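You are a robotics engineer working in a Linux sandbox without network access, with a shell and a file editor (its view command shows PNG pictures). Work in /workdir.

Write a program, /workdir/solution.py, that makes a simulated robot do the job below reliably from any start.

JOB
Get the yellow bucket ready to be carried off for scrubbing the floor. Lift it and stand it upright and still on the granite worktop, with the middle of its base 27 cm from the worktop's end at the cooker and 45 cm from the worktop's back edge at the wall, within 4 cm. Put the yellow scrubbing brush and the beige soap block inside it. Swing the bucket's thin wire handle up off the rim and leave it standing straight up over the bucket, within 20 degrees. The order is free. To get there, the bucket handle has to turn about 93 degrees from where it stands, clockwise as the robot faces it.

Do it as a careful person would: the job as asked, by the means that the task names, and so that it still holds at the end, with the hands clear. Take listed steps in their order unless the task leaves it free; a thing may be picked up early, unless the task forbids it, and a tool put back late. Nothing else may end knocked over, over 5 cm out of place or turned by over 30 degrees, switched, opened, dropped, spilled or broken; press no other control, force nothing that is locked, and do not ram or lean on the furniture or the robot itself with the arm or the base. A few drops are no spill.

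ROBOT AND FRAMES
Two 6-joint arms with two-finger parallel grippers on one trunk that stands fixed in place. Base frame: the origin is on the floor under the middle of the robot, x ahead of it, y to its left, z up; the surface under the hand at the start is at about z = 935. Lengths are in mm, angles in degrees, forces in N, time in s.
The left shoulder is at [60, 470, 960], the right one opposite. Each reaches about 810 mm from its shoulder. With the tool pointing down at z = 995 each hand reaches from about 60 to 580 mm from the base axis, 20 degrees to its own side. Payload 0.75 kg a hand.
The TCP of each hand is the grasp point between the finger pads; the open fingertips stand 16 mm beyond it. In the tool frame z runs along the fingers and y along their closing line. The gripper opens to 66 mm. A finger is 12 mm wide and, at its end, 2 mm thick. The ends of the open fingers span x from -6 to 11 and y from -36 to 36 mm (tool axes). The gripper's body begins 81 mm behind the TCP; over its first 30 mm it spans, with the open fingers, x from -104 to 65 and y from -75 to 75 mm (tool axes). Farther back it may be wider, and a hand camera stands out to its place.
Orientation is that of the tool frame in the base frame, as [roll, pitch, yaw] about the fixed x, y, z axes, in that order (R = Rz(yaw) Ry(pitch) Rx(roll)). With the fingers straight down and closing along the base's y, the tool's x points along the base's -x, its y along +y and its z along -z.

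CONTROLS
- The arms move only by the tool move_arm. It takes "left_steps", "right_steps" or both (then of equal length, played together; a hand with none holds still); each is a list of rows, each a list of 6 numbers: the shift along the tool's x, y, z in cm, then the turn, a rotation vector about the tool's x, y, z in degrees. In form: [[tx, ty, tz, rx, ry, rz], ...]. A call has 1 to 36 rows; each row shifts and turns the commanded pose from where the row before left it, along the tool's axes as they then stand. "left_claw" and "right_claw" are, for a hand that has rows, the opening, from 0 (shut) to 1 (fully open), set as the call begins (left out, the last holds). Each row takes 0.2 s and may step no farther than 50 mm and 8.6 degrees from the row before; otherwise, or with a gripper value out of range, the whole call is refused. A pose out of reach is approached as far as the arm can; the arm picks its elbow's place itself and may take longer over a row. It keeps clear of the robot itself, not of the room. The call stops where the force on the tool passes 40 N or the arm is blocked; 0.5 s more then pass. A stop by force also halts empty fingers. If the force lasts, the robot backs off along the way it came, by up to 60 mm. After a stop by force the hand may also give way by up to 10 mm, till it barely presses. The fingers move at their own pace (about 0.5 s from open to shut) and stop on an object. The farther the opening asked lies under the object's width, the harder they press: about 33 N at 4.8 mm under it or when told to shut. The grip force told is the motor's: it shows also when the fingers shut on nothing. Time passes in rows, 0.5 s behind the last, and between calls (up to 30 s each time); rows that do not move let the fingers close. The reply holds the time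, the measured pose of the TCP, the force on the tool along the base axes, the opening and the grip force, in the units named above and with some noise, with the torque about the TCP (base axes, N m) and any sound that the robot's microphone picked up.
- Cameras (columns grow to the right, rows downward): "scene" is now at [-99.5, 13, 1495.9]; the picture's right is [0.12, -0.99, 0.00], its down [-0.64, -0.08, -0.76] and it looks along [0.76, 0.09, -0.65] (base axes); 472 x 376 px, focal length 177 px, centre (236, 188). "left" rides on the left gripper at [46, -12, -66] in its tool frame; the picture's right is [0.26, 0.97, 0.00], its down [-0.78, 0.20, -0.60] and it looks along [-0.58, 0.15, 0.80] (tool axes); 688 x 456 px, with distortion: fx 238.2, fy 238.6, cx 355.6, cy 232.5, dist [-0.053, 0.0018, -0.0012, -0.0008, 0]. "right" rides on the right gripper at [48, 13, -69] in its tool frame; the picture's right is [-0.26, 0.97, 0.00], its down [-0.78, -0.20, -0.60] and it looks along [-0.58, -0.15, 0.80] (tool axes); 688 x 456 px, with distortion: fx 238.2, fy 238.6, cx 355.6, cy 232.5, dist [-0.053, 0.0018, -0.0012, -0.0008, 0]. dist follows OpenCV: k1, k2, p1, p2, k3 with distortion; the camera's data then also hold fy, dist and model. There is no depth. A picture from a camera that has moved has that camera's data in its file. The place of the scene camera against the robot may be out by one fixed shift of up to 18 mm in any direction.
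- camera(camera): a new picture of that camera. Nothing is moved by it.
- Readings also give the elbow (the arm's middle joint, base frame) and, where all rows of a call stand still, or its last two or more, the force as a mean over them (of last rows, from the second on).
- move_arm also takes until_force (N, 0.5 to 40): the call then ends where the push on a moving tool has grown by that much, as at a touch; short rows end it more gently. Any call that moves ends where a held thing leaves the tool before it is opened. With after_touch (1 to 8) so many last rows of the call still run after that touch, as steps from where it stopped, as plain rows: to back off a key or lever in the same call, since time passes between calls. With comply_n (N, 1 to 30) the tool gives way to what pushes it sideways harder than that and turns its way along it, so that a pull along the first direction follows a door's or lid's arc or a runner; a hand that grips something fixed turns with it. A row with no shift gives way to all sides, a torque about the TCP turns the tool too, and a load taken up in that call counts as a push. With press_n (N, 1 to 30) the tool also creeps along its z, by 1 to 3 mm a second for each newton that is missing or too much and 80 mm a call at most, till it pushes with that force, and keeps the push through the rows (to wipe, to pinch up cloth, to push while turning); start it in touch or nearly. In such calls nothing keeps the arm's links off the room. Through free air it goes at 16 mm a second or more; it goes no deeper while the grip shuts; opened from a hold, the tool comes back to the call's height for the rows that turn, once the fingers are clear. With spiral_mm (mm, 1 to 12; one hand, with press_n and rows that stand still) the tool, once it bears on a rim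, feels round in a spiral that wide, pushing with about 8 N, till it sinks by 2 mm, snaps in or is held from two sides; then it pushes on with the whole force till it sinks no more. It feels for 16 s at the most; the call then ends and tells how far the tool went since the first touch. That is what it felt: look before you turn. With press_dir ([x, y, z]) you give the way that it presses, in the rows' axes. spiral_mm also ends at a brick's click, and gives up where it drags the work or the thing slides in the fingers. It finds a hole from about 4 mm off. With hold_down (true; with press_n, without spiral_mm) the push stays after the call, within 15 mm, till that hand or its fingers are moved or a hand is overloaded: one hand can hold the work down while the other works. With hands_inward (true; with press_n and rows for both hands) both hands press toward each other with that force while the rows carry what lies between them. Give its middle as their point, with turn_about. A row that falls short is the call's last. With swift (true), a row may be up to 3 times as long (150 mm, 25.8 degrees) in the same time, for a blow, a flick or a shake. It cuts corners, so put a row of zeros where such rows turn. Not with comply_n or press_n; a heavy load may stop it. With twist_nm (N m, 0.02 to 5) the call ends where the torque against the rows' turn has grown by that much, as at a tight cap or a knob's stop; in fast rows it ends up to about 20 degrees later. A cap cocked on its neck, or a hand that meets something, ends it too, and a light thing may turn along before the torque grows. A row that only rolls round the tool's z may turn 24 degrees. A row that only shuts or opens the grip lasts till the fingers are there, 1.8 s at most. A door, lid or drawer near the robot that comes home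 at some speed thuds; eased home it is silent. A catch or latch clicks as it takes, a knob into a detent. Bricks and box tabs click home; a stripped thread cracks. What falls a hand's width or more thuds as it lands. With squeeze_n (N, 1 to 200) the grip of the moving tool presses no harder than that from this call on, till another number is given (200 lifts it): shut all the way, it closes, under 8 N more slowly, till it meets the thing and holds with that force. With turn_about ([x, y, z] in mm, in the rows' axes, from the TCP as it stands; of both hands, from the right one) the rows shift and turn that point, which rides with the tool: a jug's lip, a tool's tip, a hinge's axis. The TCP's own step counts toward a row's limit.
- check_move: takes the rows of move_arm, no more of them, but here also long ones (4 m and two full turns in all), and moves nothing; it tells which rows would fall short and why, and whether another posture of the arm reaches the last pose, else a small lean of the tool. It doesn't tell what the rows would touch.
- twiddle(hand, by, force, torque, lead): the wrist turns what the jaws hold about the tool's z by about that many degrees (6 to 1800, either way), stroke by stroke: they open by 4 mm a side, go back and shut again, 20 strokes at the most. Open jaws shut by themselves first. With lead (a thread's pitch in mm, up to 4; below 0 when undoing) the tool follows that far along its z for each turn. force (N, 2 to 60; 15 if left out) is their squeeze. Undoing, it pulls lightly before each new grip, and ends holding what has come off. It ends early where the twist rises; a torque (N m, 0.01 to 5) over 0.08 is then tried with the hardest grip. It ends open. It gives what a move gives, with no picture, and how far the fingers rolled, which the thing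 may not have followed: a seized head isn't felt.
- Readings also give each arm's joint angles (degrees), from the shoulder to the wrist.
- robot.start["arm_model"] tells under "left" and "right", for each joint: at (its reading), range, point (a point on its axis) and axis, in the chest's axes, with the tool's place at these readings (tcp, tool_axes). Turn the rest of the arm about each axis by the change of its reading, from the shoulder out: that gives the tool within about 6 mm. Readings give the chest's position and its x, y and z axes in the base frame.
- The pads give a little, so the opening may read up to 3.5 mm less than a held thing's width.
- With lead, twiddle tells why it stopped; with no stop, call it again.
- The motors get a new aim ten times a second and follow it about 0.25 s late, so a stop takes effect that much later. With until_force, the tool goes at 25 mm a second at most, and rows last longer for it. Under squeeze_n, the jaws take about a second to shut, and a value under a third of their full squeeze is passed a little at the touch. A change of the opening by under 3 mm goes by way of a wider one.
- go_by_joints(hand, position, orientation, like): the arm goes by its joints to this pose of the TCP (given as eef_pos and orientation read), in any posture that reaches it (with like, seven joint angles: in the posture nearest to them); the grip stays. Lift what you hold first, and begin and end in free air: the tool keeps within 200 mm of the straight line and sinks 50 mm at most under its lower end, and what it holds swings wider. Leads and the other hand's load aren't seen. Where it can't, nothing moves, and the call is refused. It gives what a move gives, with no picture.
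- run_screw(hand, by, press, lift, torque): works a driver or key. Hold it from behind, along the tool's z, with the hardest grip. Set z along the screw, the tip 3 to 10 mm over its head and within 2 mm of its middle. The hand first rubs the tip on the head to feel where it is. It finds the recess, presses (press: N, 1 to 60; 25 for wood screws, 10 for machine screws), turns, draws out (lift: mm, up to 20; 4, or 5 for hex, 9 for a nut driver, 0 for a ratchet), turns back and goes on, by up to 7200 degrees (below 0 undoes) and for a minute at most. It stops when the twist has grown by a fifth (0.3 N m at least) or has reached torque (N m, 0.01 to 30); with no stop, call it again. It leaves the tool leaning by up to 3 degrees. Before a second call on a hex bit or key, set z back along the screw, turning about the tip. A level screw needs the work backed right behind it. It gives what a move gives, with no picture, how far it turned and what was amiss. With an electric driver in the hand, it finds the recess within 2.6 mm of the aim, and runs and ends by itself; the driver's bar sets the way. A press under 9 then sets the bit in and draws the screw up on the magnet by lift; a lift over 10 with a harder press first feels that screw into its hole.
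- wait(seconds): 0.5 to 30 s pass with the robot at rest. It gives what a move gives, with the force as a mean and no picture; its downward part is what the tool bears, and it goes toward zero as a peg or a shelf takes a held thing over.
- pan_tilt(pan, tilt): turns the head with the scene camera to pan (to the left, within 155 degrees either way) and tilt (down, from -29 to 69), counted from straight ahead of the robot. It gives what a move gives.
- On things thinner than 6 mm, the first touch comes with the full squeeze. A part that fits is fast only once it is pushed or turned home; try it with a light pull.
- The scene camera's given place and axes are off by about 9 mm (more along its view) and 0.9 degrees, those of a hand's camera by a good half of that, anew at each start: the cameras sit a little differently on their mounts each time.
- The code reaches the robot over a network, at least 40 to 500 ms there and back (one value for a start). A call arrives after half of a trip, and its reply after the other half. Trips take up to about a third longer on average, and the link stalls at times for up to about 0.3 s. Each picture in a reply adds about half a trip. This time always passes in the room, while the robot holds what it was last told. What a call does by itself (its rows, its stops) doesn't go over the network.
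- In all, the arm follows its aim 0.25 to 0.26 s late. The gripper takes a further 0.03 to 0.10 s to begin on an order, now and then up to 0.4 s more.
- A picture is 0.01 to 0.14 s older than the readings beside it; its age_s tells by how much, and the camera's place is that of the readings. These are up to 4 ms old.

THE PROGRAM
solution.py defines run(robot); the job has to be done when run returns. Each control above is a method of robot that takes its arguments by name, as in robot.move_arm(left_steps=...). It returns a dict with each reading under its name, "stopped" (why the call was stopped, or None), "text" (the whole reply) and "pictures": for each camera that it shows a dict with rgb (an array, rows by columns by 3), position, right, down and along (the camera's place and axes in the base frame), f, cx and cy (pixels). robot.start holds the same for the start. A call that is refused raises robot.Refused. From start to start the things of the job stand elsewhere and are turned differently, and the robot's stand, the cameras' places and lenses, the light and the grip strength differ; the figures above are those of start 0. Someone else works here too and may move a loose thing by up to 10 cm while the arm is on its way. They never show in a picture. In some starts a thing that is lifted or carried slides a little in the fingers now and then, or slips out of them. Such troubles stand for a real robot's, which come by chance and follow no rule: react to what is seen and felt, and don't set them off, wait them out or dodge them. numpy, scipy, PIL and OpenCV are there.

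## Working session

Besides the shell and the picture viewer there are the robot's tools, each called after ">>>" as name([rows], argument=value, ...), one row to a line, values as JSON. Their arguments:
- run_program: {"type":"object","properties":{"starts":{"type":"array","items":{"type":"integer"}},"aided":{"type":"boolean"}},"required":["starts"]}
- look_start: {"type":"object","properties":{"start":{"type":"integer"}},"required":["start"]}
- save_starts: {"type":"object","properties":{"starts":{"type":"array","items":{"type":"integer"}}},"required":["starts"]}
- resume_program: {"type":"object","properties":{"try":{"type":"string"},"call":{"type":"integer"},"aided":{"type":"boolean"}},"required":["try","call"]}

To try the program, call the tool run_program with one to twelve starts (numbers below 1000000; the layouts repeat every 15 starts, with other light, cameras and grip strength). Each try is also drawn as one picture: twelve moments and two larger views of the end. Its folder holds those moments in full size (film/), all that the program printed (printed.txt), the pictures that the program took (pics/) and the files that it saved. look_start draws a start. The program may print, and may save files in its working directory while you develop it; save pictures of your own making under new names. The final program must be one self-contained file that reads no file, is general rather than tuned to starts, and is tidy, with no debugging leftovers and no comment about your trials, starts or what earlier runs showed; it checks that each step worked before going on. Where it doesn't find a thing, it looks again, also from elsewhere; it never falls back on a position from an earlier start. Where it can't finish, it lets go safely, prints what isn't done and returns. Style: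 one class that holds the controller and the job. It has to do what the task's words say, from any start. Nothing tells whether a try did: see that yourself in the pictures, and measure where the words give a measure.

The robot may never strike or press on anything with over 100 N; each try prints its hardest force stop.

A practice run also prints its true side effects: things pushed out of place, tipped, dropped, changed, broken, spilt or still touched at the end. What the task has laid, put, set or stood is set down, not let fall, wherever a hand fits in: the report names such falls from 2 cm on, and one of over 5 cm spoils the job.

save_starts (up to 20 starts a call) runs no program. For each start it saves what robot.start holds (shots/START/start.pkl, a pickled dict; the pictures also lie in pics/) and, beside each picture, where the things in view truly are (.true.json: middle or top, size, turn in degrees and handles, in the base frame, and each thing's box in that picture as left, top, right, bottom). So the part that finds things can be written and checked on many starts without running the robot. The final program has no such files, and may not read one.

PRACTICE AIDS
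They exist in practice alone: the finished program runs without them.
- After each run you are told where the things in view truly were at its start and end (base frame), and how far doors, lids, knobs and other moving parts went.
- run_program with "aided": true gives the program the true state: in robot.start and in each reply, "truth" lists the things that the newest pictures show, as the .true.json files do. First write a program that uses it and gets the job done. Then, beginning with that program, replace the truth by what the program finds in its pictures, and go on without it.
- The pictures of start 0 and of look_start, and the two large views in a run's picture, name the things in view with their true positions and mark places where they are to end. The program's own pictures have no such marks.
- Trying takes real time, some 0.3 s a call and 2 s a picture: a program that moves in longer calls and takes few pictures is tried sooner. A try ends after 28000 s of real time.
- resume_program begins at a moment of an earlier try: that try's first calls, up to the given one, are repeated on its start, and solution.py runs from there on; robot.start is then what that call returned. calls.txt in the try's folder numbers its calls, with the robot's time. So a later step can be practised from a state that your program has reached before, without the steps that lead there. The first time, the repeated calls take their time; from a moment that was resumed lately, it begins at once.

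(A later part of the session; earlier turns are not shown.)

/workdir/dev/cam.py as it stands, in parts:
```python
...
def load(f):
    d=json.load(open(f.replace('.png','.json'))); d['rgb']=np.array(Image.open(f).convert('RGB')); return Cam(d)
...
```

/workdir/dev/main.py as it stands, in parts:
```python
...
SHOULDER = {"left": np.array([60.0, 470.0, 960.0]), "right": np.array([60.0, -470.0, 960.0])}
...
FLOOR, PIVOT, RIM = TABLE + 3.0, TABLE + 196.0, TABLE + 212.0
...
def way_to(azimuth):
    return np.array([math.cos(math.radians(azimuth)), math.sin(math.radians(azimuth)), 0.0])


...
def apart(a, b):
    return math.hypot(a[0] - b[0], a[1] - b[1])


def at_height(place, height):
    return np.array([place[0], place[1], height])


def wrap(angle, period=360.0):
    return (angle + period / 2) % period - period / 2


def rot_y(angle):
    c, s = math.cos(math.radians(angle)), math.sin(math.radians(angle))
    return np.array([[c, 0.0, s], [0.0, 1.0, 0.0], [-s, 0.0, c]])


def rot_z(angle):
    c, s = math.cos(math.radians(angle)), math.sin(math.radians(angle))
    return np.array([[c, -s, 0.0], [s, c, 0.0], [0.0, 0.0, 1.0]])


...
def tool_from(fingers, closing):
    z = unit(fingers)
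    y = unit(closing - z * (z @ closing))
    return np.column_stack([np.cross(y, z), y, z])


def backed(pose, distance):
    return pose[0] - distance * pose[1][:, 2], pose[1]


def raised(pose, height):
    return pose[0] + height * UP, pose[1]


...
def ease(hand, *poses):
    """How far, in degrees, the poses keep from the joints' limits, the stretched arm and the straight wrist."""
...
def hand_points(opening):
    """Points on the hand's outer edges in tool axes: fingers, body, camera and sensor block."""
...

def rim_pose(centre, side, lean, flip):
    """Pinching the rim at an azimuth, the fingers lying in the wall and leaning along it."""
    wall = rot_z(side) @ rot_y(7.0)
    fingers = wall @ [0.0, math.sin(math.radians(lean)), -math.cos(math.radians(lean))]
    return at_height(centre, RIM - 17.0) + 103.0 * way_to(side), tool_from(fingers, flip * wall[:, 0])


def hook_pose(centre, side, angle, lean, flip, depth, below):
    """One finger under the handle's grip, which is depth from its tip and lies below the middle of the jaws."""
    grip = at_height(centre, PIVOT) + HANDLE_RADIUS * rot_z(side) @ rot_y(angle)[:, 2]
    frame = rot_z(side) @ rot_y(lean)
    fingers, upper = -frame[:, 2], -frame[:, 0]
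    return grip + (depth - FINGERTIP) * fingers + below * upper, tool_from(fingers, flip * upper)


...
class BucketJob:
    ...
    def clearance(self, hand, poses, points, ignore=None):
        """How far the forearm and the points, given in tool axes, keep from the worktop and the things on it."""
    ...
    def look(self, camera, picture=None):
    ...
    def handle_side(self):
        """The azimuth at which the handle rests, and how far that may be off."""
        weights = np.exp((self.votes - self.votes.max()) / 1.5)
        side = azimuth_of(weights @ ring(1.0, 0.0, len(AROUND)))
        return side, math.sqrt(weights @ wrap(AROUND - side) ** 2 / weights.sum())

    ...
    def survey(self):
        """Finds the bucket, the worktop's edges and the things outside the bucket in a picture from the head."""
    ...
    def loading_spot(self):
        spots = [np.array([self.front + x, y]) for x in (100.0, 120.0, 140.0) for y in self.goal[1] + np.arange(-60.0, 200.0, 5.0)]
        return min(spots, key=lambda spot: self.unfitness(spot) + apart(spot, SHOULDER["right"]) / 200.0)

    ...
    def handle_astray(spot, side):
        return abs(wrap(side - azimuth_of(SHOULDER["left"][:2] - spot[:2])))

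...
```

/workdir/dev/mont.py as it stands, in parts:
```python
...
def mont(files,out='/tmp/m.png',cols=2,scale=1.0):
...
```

View /workdir/runs/008_start0/film.png

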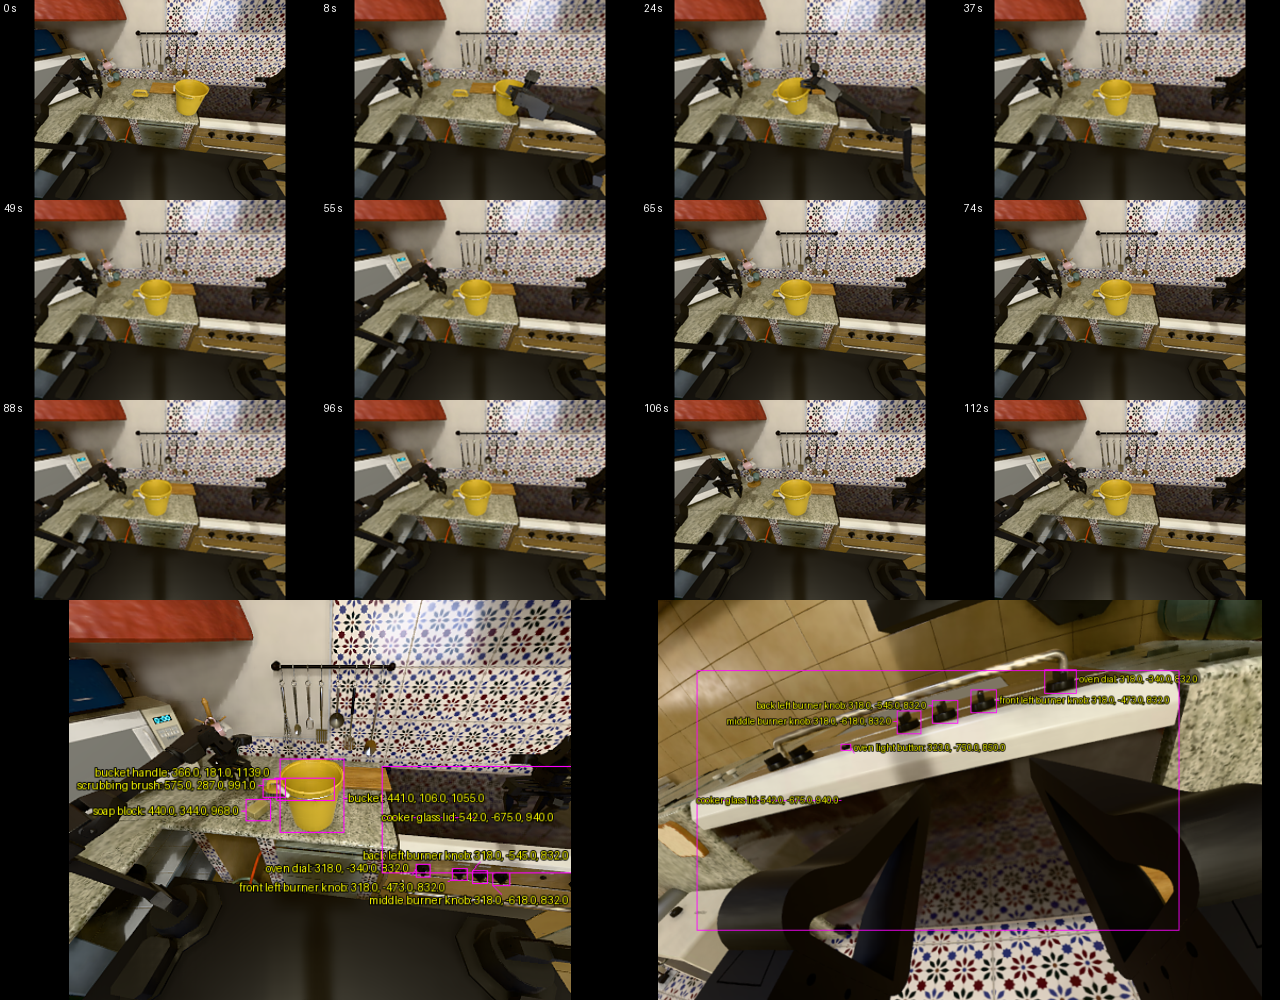

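```bash
cd /workdir/dev && python -c "
import pickle
L=pickle.load(open('../runs/008_start0/log.pkl','rb'))
for i in (11,25,26):
    print(i,L[i][0],{k:v for k,v in L[i][1].items() if 'steps' not in k}); print(L[i][2]['text'][:900]); print()
print([t for t in L[25][2]['truth'] if 'soap' in t['name']])
"; cat ../runs/005_start0/printed.txt | cut -c1-200 | head -70
```

```text
11 move_arm {'right_claw': 0.0}
time: 17.6
left_eef_pos: [300.1, 470.2, 1158.2]
left_orientation: [180.0, -0.5, 179.8]
left_wrist_force: [0.0, -0.4, -0.1]
left_mean force: [-0.42, 0.21, -0.57]
left_torque: [-0.03, -0.09, -0.02]
left_gripper_width: 65.9
left_gripper_force: 0.0
left_joint angles: [0.0, -19.2, 0.0, 90.8, 0.0, 109.0, -0.3]
left_elbow: [18.2, 469.9, 1263.1]
right_eef_pos: [395.3, -219.0, 1147.6]
right_orientation: [165.0, 57.7, 136.7]
right_wrist_force: [-4.5, -1.2, 13.9]
right_mean force: [-3.87, 1.28, 15.57]
right_torque: [1.33, 0.9, 0.49]
right_gripper_width: 7.8
right_gripper_force: 33.0
right_joint angles: [60.9, 2.5, 0.0, 88.7, -58.9, 86.5, 98.5]
right_elbow: [95.1, -407.0, 1256.8]
right joints allow a turn about the tool's z of: [70.0, -270.0]
chest position: [-0.3, 0.1, 960.0]
chest axes: [[1.0, 0.0, 0.0003], [0.0, 1.0, -0.0001], [-0.0003, 0.0001, 1.0]]
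head pan, tilt: [6.9, 40.4]

25 move_arm {'left_claw': 0.0}
time: 44.7
left_eef_pos: [439.7, 344.3, 977.0]
left_orientation: [177.0, 14.7, 150.5]
left_wrist_force: [-1.3, 2.4, 4.5]
left_mean force: [-1.82, 1.41, 4.64]
left_torque: [-0.21, 0.31, -0.06]
left_gripper_width: 51.9
left_gripper_force: 32.6
left_joint angles: [18.4, 0.5, 0.0, 106.8, -0.2, 57.8, -10.7]
left_elbow: [118.9, 449.7, 1259.1]
right_eef_pos: [301.4, -469.7, 1158.7]
right_orientation: [179.9, 0.0, 179.8]
right_wrist_force: [7.4, 0.8, 3.8]
right_mean force: [8.6, 0.63, 4.31]
right_torque: [-0.03, -0.22, -0.02]
right_gripper_width: 50.4
right_gripper_force: 0.0
right_joint angles: [-0.1, -19.3, 0.0, 90.6, 0.2, 108.7, 0.2]
right_elbow: [17.0, -470.0, 1263.0]
left joints allow a turn about the tool's z of: [160.0, -180.0]
chest position: [-0.1, -0.0, 960.0]
chest axes: [[1.0, 0.0, 0.0001], [0.0, 1.0, 0.0], [-0.0001, 0.0, 1.0]]
head pan, tilt: [6.9, 40.4]

26 move_arm {}
time: 46.8
left_eef_pos: [441.6, 343.6, 1029.4]
left_orientation: [177.0, 14.7, 150.5]
left_wrist_force: [0.5, -0.8, 1.5]
left_torque: [0.05, 0.08, 0.01]
left_gripper_width: 0.0
left_gripper_force: 26.1
left_joint angles: [18.4, -1.3, 0.0, 98.8, -0.2, 67.6, -10.7]
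left_elbow: [110.1, 453.0, 1261.0]
right_eef_pos: [301.2, -469.7, 1158.7]
right_orientation: [179.9, 0.0, 179.7]
right_wrist_force: [-0.6, 0.4, -1.7]
right_torque: [-0.01, -0.25, -0.01]
right_gripper_width: 50.4
right_gripper_force: 0.1
right_joint angles: [-0.1, -19.3, 0.0, 90.7, 0.2, 108.7, 0.2]
right_elbow: [17.0, -470.0, 1263.0]
left joints allow a turn about the tool's z of: [160.0, -180.0]
chest position: [0.0, -0.0, 960.0]
chest axes: [[1.0, 0.0, 0.0], [0.0, 1.0, 0.0], [0.0, 0.0, 1.0]]
head pan, tilt: [6.9, 40.4]
stopped in row 4 (left hand): the held thing left the tool; the commanded pose is now the measured one

[{'name': 'soap block', 'centre': [439.0, 345.0, 968.0], 'size': [85.0, 55.0, 38.0], 'yaw': -25.0, 'tilt': 0, 'foot_top_z': [949.0, 987.0]}]
#1 pre0 r p=[ 382.4 -243.7 1251.1] e=[-0.4 -1.   0.3] F=[-15  -4 -15] w=65.9  B[470, -140, 1055]y180t0 S[439, 344, 968]y-25t0 R[575, 287, 991]y91t0 H93
#5 pre r p=[ 376.9 -213.2 1185.1] e=[-1.  -0.9 -0.2] F=[0 1 6] w=50.0  B[470, -140, 1055]y180t0 S[439, 344, 968]y-25t0 R[575, 287, 991]y91t0 H93
#7 in r p=[ 370.2 -167.3 1146.7] e=[-0.3 -0.6 -0.3] F=[ 0 -2  5] w=50.0  B[470, -140, 1055]y180t0 S[439, 344, 968]y-25t0 R[575, 287, 991]y91t0 H93
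#9 shut r p=[ 370.3 -166.3 1144.8] e=[-0.2  0.4 -2.2] F=[2 0 6] w=6.9  B[470, -144, 1055]y178t0 S[439, 344, 968]y-25t0 R[575, 287, 991]y91t0 H93
#12 lift r p=[ 369.3 -166.9 1173.9] e=[-1.2 -0.2 -3.1] F=[-14  -6 -11] w=5.5  B[459, -150, 1072]y175t7 S[439, 344, 968]y-25t0 R[575, 287, 991]y91t0 H93
#16 carry r p=[ 396.8   59.2 1175.4] e=[-0.6  0.2 -1.6] F=[-19 -23 -18] w=4.8  B[491, 42, 1076]y157t6 S[439, 344, 968]y-25t0 R[575, 287, 991]y91t0 H93
#23 down r p=[ 396.3   59.  1146.9] e=[-1.1  0.  -0.1] F=[10 13  7] w=5.5  B[499, 45, 1056]y159t1 S[439, 344, 968]y-25t0 R[575, 287, 991]y91t0 H93
#25 open r p=[ 400.2   55.8 1145.8] e=[ 2.8 -3.2 -1.2] F=[ 8 11  5] w=49.6  B[499, 45, 1055]y159t0 S[439, 344, 968]y-25t0 R[575, 287, 991]y91t0 H93
#27 away r p=[ 301.7 -296.6 1223.5] e=[ 1.7  3.4 -6.5] F=[ 7  7 11] w=49.6  B[499, 45, 1055]y159t0 S[439, 344, 968]y-25t0 R[575, 287, 991]y91t0 H93
#28 pre l p=[ 400.5  363.7 1064.9] e=[-1.5  2.5  0.3] F=[1 0 7] w=65.9  B[499, 45, 1055]y159t0 S[439, 344, 968]y-25t0 R[575, 287, 991]y91t0 H93
#30 pre l p=[ 417.7  353.9 1014. ] e=[-1.4  0.6  1.1] F=[2 1 7] w=65.9  B[499, 45, 1055]y159t0 S[439, 344, 968]y-25t0 R[575, 287, 991]y91t0 H93
#32 in l p=[430.2 348.8 980.4] e=[0.3 0.6 0.4] F=[3 0 7] w=65.9  B[499, 45, 1055]y159t0 S[439, 344, 968]y-25t0 R[575, 287, 991]y91t0 H93
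#34 shut l p=[430.4 348.3 979.2] e=[ 0.5  0.1 -0.8] F=[ 4  1 11] w=52.7  B[499, 45, 1055]y159t0 S[440, 344, 968]y-25t0 R[575, 287, 991]y91t0 H93
#37 up l p=[ 375.7  163.  1235.8] e=[-1.2 -0.2 -4.2] F=[-11  12 -18] w=52.7  B[499, 45, 1055]y159t0 S[384, 155, 1227]y-46t14 R[575, 287, 991]y91t0 H93
#41 over l p=[ 494.3   52.2 1229.5] e=[ 2.5  0.2 -0.5] F=[-18  16 -19] w=52.7  B[499, 45, 1055]y159t0 S[507, 45, 1226]y-45t35 R[575, 287, 991]y91t0 H93
#44 in l p=[ 509.8   38.8 1150.3] e=[3.6 0.8 0.3] F=[-20  21 -19] w=52.7  B[499, 45, 1055]y159t0 S[521, 32, 1143]y-45t22 R[575, 287, 991]y91t0 H93
#47 in l p=[ 512.9   35.4 1100.5] e=[3.1 0.8 0.5] F=[ 3 -2  4] w=52.7  B[499, 45, 1055]y159t0 S[523, 29, 1092]y-45t15 R[575, 287, 991]y91t0 H93
#49 open l p=[ 512.8   35.5 1100. ] e=[3.  0.9 0. ] F=[-8 10 -4] w=65.9  B[499, 45, 1055]y159t0 S[525, 27, 971]y-44t0 R[575, 287, 991]y91t0 H93
r_force: 0.0
right_joint angles: [38.2, -23.6, 0.0, 85.8, -4.2, 89.5, 8.8]
right_elbow: [7.9, -511.0, 1259.2]
left joints allow a turn about the tool's z of: [170.0, -170.0]
chest position: [0.0, -0.0, 960.0]
chest axes: [[1.0, 0.0, 0.0], [0.0, 1.0, 0.0], [0.0, 0.0, 1.0]]
head pan, tilt: [6.9, 40.4]
#52 out l p=[ 335.8  202.1 1244.3] e=[ 2.  -2.9  4.3] F=[ 8 -8 12] w=65.9  B[499, 45, 1055]y159t0 S[525, 27, 971]y-44t0 R[575, 287, 991]y91t0 H93
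```

```bash
cd /workdir/dev && cat mont.py && cat dv.py && python -c "
from mont import mont
mont(['../runs/008_start0/pics/'+n for n in ('004_right.png','007_right.png','028_left.png','031_left.png')],2,0.9)"
```

```text
import sys
from PIL import Image, ImageDraw
def mont(files,out='/tmp/m.png',cols=2,scale=1.0):
    ims=[Image.open(f).convert('RGB') if isinstance(f,str) else Image.fromarray(f) for f in files]
    w=int(max(i.width for i in ims)*scale); h=int(max(i.height for i in ims)*scale)
    W=Image.new('RGB',(w*cols,h*((len(ims)+cols-1)//cols)))
    for k,(i,f) in enumerate(zip(ims,files)):
        i=i.resize((int(i.width*scale),int(i.height*scale)),Image.BICUBIC)
        if isinstance(f,str): ImageDraw.Draw(i).text((3,3),f.split('/')[-1],fill=(0,255,255))
        W.paste(i,((k%cols)*w,(k//cols)*h))
    W.save(out)
if __name__=='__main__':
    mont(sys.argv[3:],cols=int(sys.argv[1]),scale=float(sys.argv[2]))
import pickle, json, sys, glob
from PIL import Image
from mont import mont
def overlay(view,parts,score=None,k=1,reach=4):
    im=cv2.resize(view.rgb.astype(np.uint8),None,fx=k,fy=k,interpolation=cv2.INTER_CUBIC)
    m=match_outline(view,score if score is not None else np.zeros(view.rgb.shape[:2],np.float32),parts,reach,400)
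    for p,o,s in zip(m.pixels,m.offset,m.seen):
        if np.abs(p).max()<3000: cv2.circle(im,tuple((((p+.5)*k-.5)*8).astype(int)),7,(0,0,255) if abs(o)<2.5 else (255,0,0) if s else (0,255,255),-1,cv2.LINE_AA,3)
    return im
def pics_of(run):
    """yields name, picture, last reading, truth"""
    L=pickle.load(open(f'/workdir/runs/{run}/log.pkl','rb')); last=None; T={}
    for n,e in enumerate(L):
        rep=e[2] if 'stopped' in e[2] else e[1]
        if 'left_eef_pos' in rep: last=rep
        for t in rep.get('truth') or []: T[t['name']]=t
        for c,p in (rep.get('pictures') or {}).items(): yield n,c,p,last,dict(T)
def pose_of(rep,h): return np.array(rep[h+'_eef_pos']),Rotation.from_euler('xyz',rep[h+'_orientation'],degrees=True).as_matrix()Traceback (most recent call last):
  File "<string>", line 3, in <module>
    mont(['../runs/008_start0/pics/'+n for n in ('004_right.png','007_right.png','028_left.png','031_left.png')],2,0.9)
    ~~~~^^^^^^^^^^^^^^^^^^^^^^^^^^^^^^^^^^^^^^^^^^^^^^^^^^^^^^^^^^^^^^^^^^^^^^^^^^^^^^^^^^^^^^^^^^^^^^^^^^^^^^^^^^^^^^^
  File "/workdir/dev/mont.py", line 6, in mont
    W=Image.new('RGB',(w*cols,h*((len(ims)+cols-1)//cols)))
    return im._new(core.fill(mode, size, color))
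                   ~~~~~~~~~^^^^^^^^^^^^^^^^^^^
TypeError: 'float' object cannot be interpreted as an integer
```

```bash
cd /workdir/dev && python mont.py 2 0.9 ../runs/008_start0/pics/{004_right,007_right,028_left,031_left}.png
```

```text
(no output)
```

View /tmp/m.png

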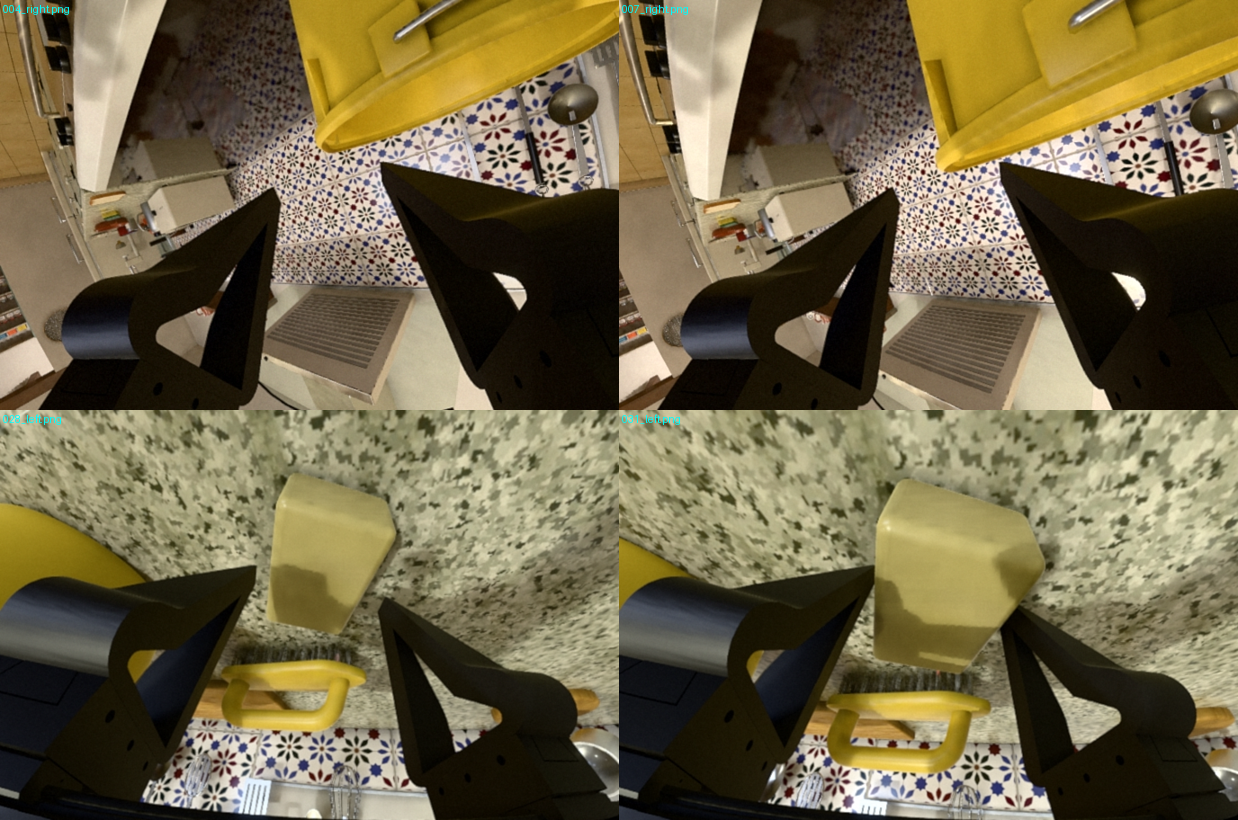

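```bash
cd /workdir/dev && cat > g1.py <<'EOF'
exec(open('main.py').read())
np.set_printoptions(precision=0, suppress=True, linewidth=200)
def dense(opening):
    w=opening/2; pts=[]
    secs=[(-3.4,6.8,0.3,1.2,16),(-21.6,18.9,4.8,23.3,-40),(-26,30,4,34,-46),(-26,30,4,42,-60),(-26,30,4,42,-81)]
    for a,b in zip(secs,secs[1:]):
        for t in np.linspace(0,1,8):
            x0,x1,y0,y1,z=np.array(a)*(1-t)+np.array(b)*t
            for x in np.linspace(x0,x1,3):
                for y in np.linspace(y0,y1,4): pts+= [(x,w+y,z),(x,-w-y,z)]
    body=[(x,y,z) for x in np.linspace(-30,30,4) for y in np.linspace(-50,50,9) for z in (-81,-115)]
    body+=[(x,y,z) for x in np.linspace(-104,63,12) for y in np.linspace(-25,25,4) for z in (-81,-111)]
    return np.array(pts),np.array(body)
def wallgap(P):
    r=np.hypot(P[:,0],P[:,1]); z=P[:,2]
    mid=78+0.127*(np.minimum(z,RIM)-FLOOR)
    return np.hypot(np.maximum(np.abs(r-mid)-3,0),np.maximum(z-RIM,0)).min()
def rp(lean,flip,depth,slide):
    wall=rot_y(7.0); f=wall@[0,math.sin(math.radians(lean)),-math.cos(math.radians(lean))]
    return np.array([105-0.12*depth,slide*np.sign(lean),RIM-depth]),tool_from(f,flip*wall[:,0])
for lean in (30,40,50,55,60,70):
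  for depth,slide in ((17,0),(10,0),(10,8),(6,5)):
    out=f"lean {lean} depth {depth} slide {slide}: "
    for flip in (1,-1):
        p,R=rp(lean,flip,depth,slide); out+=' camup' if R[2,0]>0 else ' camdn'
        for op in (30,40,50):
            F,B=dense(op); out+=f" {op}:{min(wallgap(F@R.T+p-b*R[:,2]) for b in (0,10,20,30,45,60)):.0f}/{wallgap(B@R.T+p):.0f}"
    print(out)
EOF
python g1.py
```

```text
lean 30 depth 17 slide 0:  camup 30:10/31 40:15/31 50:18/31 camdn 30:10/31 40:12/31 50:15/31
lean 30 depth 10 slide 0:  camup 30:11/37 40:16/37 50:21/37 camdn 30:11/37 40:16/37 50:20/37
lean 30 depth 10 slide 8:  camup 30:9/33 40:14/33 50:19/33 camdn 30:10/34 40:15/34 50:20/34
lean 30 depth 6 slide 5:  camup 30:10/37 40:15/37 50:20/37 camdn 30:10/39 40:15/39 50:20/39
lean 40 depth 17 slide 0:  camup 30:4/21 40:8/21 50:12/21 camdn 30:1/22 40:5/22 50:9/22
lean 40 depth 10 slide 0:  camup 30:10/26 40:13/26 50:15/26 camdn 30:8/26 40:10/26 50:13/26
lean 40 depth 10 slide 8:  camup 30:9/22 40:14/22 50:18/22 camdn 30:9/21 40:12/21 50:16/21
lean 40 depth 6 slide 5:  camup 30:10/27 40:14/27 50:19/27 camdn 30:10/26 40:14/26 50:17/26
lean 50 depth 17 slide 0:  camup 30:0/14 40:2/14 50:5/14 camdn 30:0/15 40:0/15 50:2/15
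lean 50 depth 10 slide 0:  camup 30:2/18 40:6/18 50:9/18 camdn 30:0/18 40:3/18 50:6/18
lean 50 depth 10 slide 8:  camup 30:5/14 40:9/14 50:13/14 camdn 30:3/13 40:6/13 50:10/13
lean 50 depth 6 slide 5:  camup 30:7/17 40:10/17 50:14/17 camdn 30:4/17 40:7/17 50:11/17
lean 55 depth 17 slide 0:  camup 30:0/9 40:0/9 50:1/9 camdn 30:0/9 40:0/9 50:0/9
lean 55 depth 10 slide 0:  camup 30:0/15 40:3/15 50:6/15 camdn 30:0/16 40:0/16 50:3/16
lean 55 depth 10 slide 8:  camup 30:2/9 40:6/9 50:9/9 camdn 30:0/10 40:3/10 50:6/10
lean 55 depth 6 slide 5:  camup 30:3/13 40:7/13 50:10/13 camdn 30:1/13 40:4/13 50:7/13
lean 60 depth 17 slide 0:  camup 30:0/2 40:0/2 50:0/2 camdn 30:0/2 40:0/2 50:0/2
lean 60 depth 10 slide 0:  camup 30:0/9 40:0/9 50:2/9 camdn 30:0/9 40:0/9 50:0/9
lean 60 depth 10 slide 8:  camup 30:0/8 40:2/8 50:5/8 camdn 30:0/7 40:0/7 50:2/7
lean 60 depth 6 slide 5:  camup 30:1/10 40:4/10 50:7/10 camdn 30:0/12 40:1/12 50:3/12
lean 70 depth 17 slide 0:  camup 30:0/0 40:0/0 50:0/0 camdn 30:0/0 40:0/0 50:0/0
lean 70 depth 10 slide 0:  camup 30:0/0 40:0/0 50:0/0 camdn 30:0/0 40:0/0 50:0/0
lean 70 depth 10 slide 8:  camup 30:0/0 40:0/0 50:0/0 camdn 30:0/0 40:0/0 50:0/0
lean 70 depth 6 slide 5:  camup 30:0/0 40:0/0 50:0/0 camdn 30:0/0 40:0/0 50:0/0
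```

```bash
cd /workdir/dev && python - <<'EOF'
s=open('main.py').read()
a=s.index('def rim_pose'); b=s.index('def hook_pose')
s=s[:a]+'''def rim_pose(centre, side, lean, flip):
    """Pinching the rim at an azimuth, the fingers lying in the wall and leaning along it."""
    wall = rot_z(side) @ rot_y(7.0)
    fingers = wall @ [0.0, math.sin(math.radians(lean)), -math.cos(math.radians(lean))]
    point = at_height(centre, RIM - 4.0) + 104.5 * way_to(side) + 11.0 * fingers
    return point, tool_from(fingers, flip * wall[:, 0])


'''+s[b:]
open('main.py','w').write(s)
EOF
cat > p2.py <<'EOF'
exec(open('main.py').read())
import pickle,time,json
np.set_printoptions(precision=0, suppress=True, linewidth=200)
class Fake:
    def __init__(s,i): s.start=pickle.load(open(f'../shots/{i}/start.pkl','rb'))
    def camera(s,camera): return s.start
def plans_for(self,spot,L):
    centre, (handle, doubt) = self.bucket.x, self.handle_side()
    body = hand_points(50.0); body = body[body[:, 2] < -70.0]
    plans = []
    for hand, side, lean, flip in itertools.product(SHOULDER, range(0, 360, 10), range(-L, L+1, 10), (-1, 1)):
        free = abs(wrap(side - handle)) - 105.0 - 1.5 * doubt
        start = rim_pose(centre, side, lean, flip)
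        poses = [raised(start, 35.0), backed(start, 90.0), start]
        if free < 0.0 or ease(hand, *poses) < 3.0 or self.clearance(hand, poses, body) < 0.0: continue
        for share in (1.0,0.8,0.6,0.4):
          to=centre[:2]+(spot-centre[:2])*share
          for turn in range(-130, 131, 10):
            half, end = rim_pose((centre[:2] + to) / 2, side + turn / 2, lean, flip), rim_pose(to, side + turn, lean, flip)
            margin = ease(hand, raised(end, 35.0), backed(end, 60.0), raised(half, 35.0), end, *poses)
            if margin > 3.0:
                cost = max(self.handle_astray(spot, handle + turn) - 15.0, 0.0) / 8.0 + abs(turn) / 40.0+(1-share)*np.linalg.norm(spot-centre[:2])/10
                cost += (abs(lean) / 35.0) ** 2 - min(margin, 12.0) / 3.0 - min(free, 15.0) / 7.0
                plans.append((cost + (abs(wrap(side - handle)) > 160.0), hand, side, lean, flip, share,round(margin),turn))
    return min(plans)[1:] if plans else None
for i in range(15):
    j=BucketJob(Fake(i)); j.look('scene'); j.survey(); spot=j.loading_spot()
    out=f"{i} B {j.bucket.x[:2]} H {np.array(j.handle_side())} spot {spot} d {apart(spot,SHOULDER['left']):.0f}"
    for k in range(4):
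        pl=plans_for(j,spot,50)
        if pl is None: out+=' NONE'; break
        j.votes=np.roll(j.votes,round(pl[-1]/3)); j.bucket.x[:2]+=(spot-j.bucket.x[:2])*pl[4]; a=j.handle_astray(spot,j.handle_side()[0]); out+=f" | {pl} {a:.0f}"
        if a<45 and apart(spot,j.bucket.x)<25: break
    print(out)
EOF
time python p2.py
```

```text
0 B [ 462. -133.] H [89.  8.] spot [422. 117.] d 506 | ('right', 240, 50, -1, 0.8, 14, 40) 8 | ('right', 280, 50, -1, 0.4, 5, 10) 1 | ('left', 20, -50, -1, 1.0, 7, 0) 1
1 B [526. -80.] H [-179.    5.] spot [374.  53.] d 522 | ('right', 300, 50, -1, 1.0, 19, -40) 15
2 B [514. -31.] H [-161.    8.] spot [415. 128.] d 493 NONE
3 B [ 465. -119.] H [-17.  28.] spot [428.  79.] d 537 | ('right', 140, -50, 1, 1.0, 9, 50) 99 | ('left', 190, 50, -1, 0.4, 17, 50) 48 | ('left', 240, 50, -1, 0.4, 17, 0) 48 | ('left', 240, 50, -1, 0.4, 17, 0) 48
4 B [ 488. -101.] H [-11.  27.] spot [433.  85.] d 536 | ('right', 140, -50, 1, 0.8, 12, 60) 85 | ('left', 200, 50, -1, 1.0, 19, 40) 46 | ('left', 240, 50, -1, 0.4, 19, 0) 46 | ('left', 240, 50, -1, 0.4, 19, 0) 46
5 B [462. -30.] H [-84.   9.] spot [416.  68.] d 537 | ('left', 100, -50, 1, 1.0, 8, -80) 64 | ('left', 60, -50, 1, 0.4, 25, -30) 34
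6 B [ 495. -125.] H [-13.  26.] spot [376.  94.] d 491 | ('right', 140, -50, 1, 1.0, 16, 60) 84 | ('left', 200, 50, -1, 1.0, 17, 50) 33
7 B [386. -22.] H [-5. 30.] spot [384.  98.] d 494 | ('left', 150, 50, -1, 1.0, 18, 100) 37
8 B [482. -55.] H [-7. 28.] spot [415.  89.] d 521 | ('right', 150, -50, 1, 1.0, 8, 40) 101 | ('left', 190, 50, -1, 0.4, 24, 50) 50 | ('left', 240, 50, -1, 0.4, 24, 0) 50 | ('left', 240, 50, -1, 0.4, 24, 0) 50
9 B [465. -78.] H [-101.    7.] spot [444.  91.] d 539 | ('right', 140, -50, 1, 0.8, 9, 30) 153 | ('left', 120, -50, -1, 1.0, 13, -90) 63 | ('left', 70, -50, 1, 0.4, 18, -40) 24
10 B [469. -57.] H [114.  31.] spot [378.  62.] d 517 | ('right', 290, 40, -1, 1.0, 13, 0) 14
11 B [494. -78.] H [-178.    6.] spot [372.  42.] d 529 | ('right', 310, 50, -1, 1.0, 22, -40) 17
12 B [463. -78.] H [-84.  11.] spot [378.  95.] d 492 | ('right', 120, -50, 1, 1.0, 7, 90) 124 | ('left', 150, 50, -1, 1.0, 17, 100) 25
13 B [ 467. -122.] H [98.  7.] spot [388. 104.] d 491 | ('right', 250, 50, -1, 1.0, 9, 40) 5
14 B [467. -60.] H [-11.  30.] spot [417.  98.] d 516 | ('left', 180, 50, -1, 1.0, 4, 70) 76 | ('left', 210, 50, -1, 0.4, 11, 40) 37
real	0m24.069s
user	0m20.985s
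sys	0m2.939s
```

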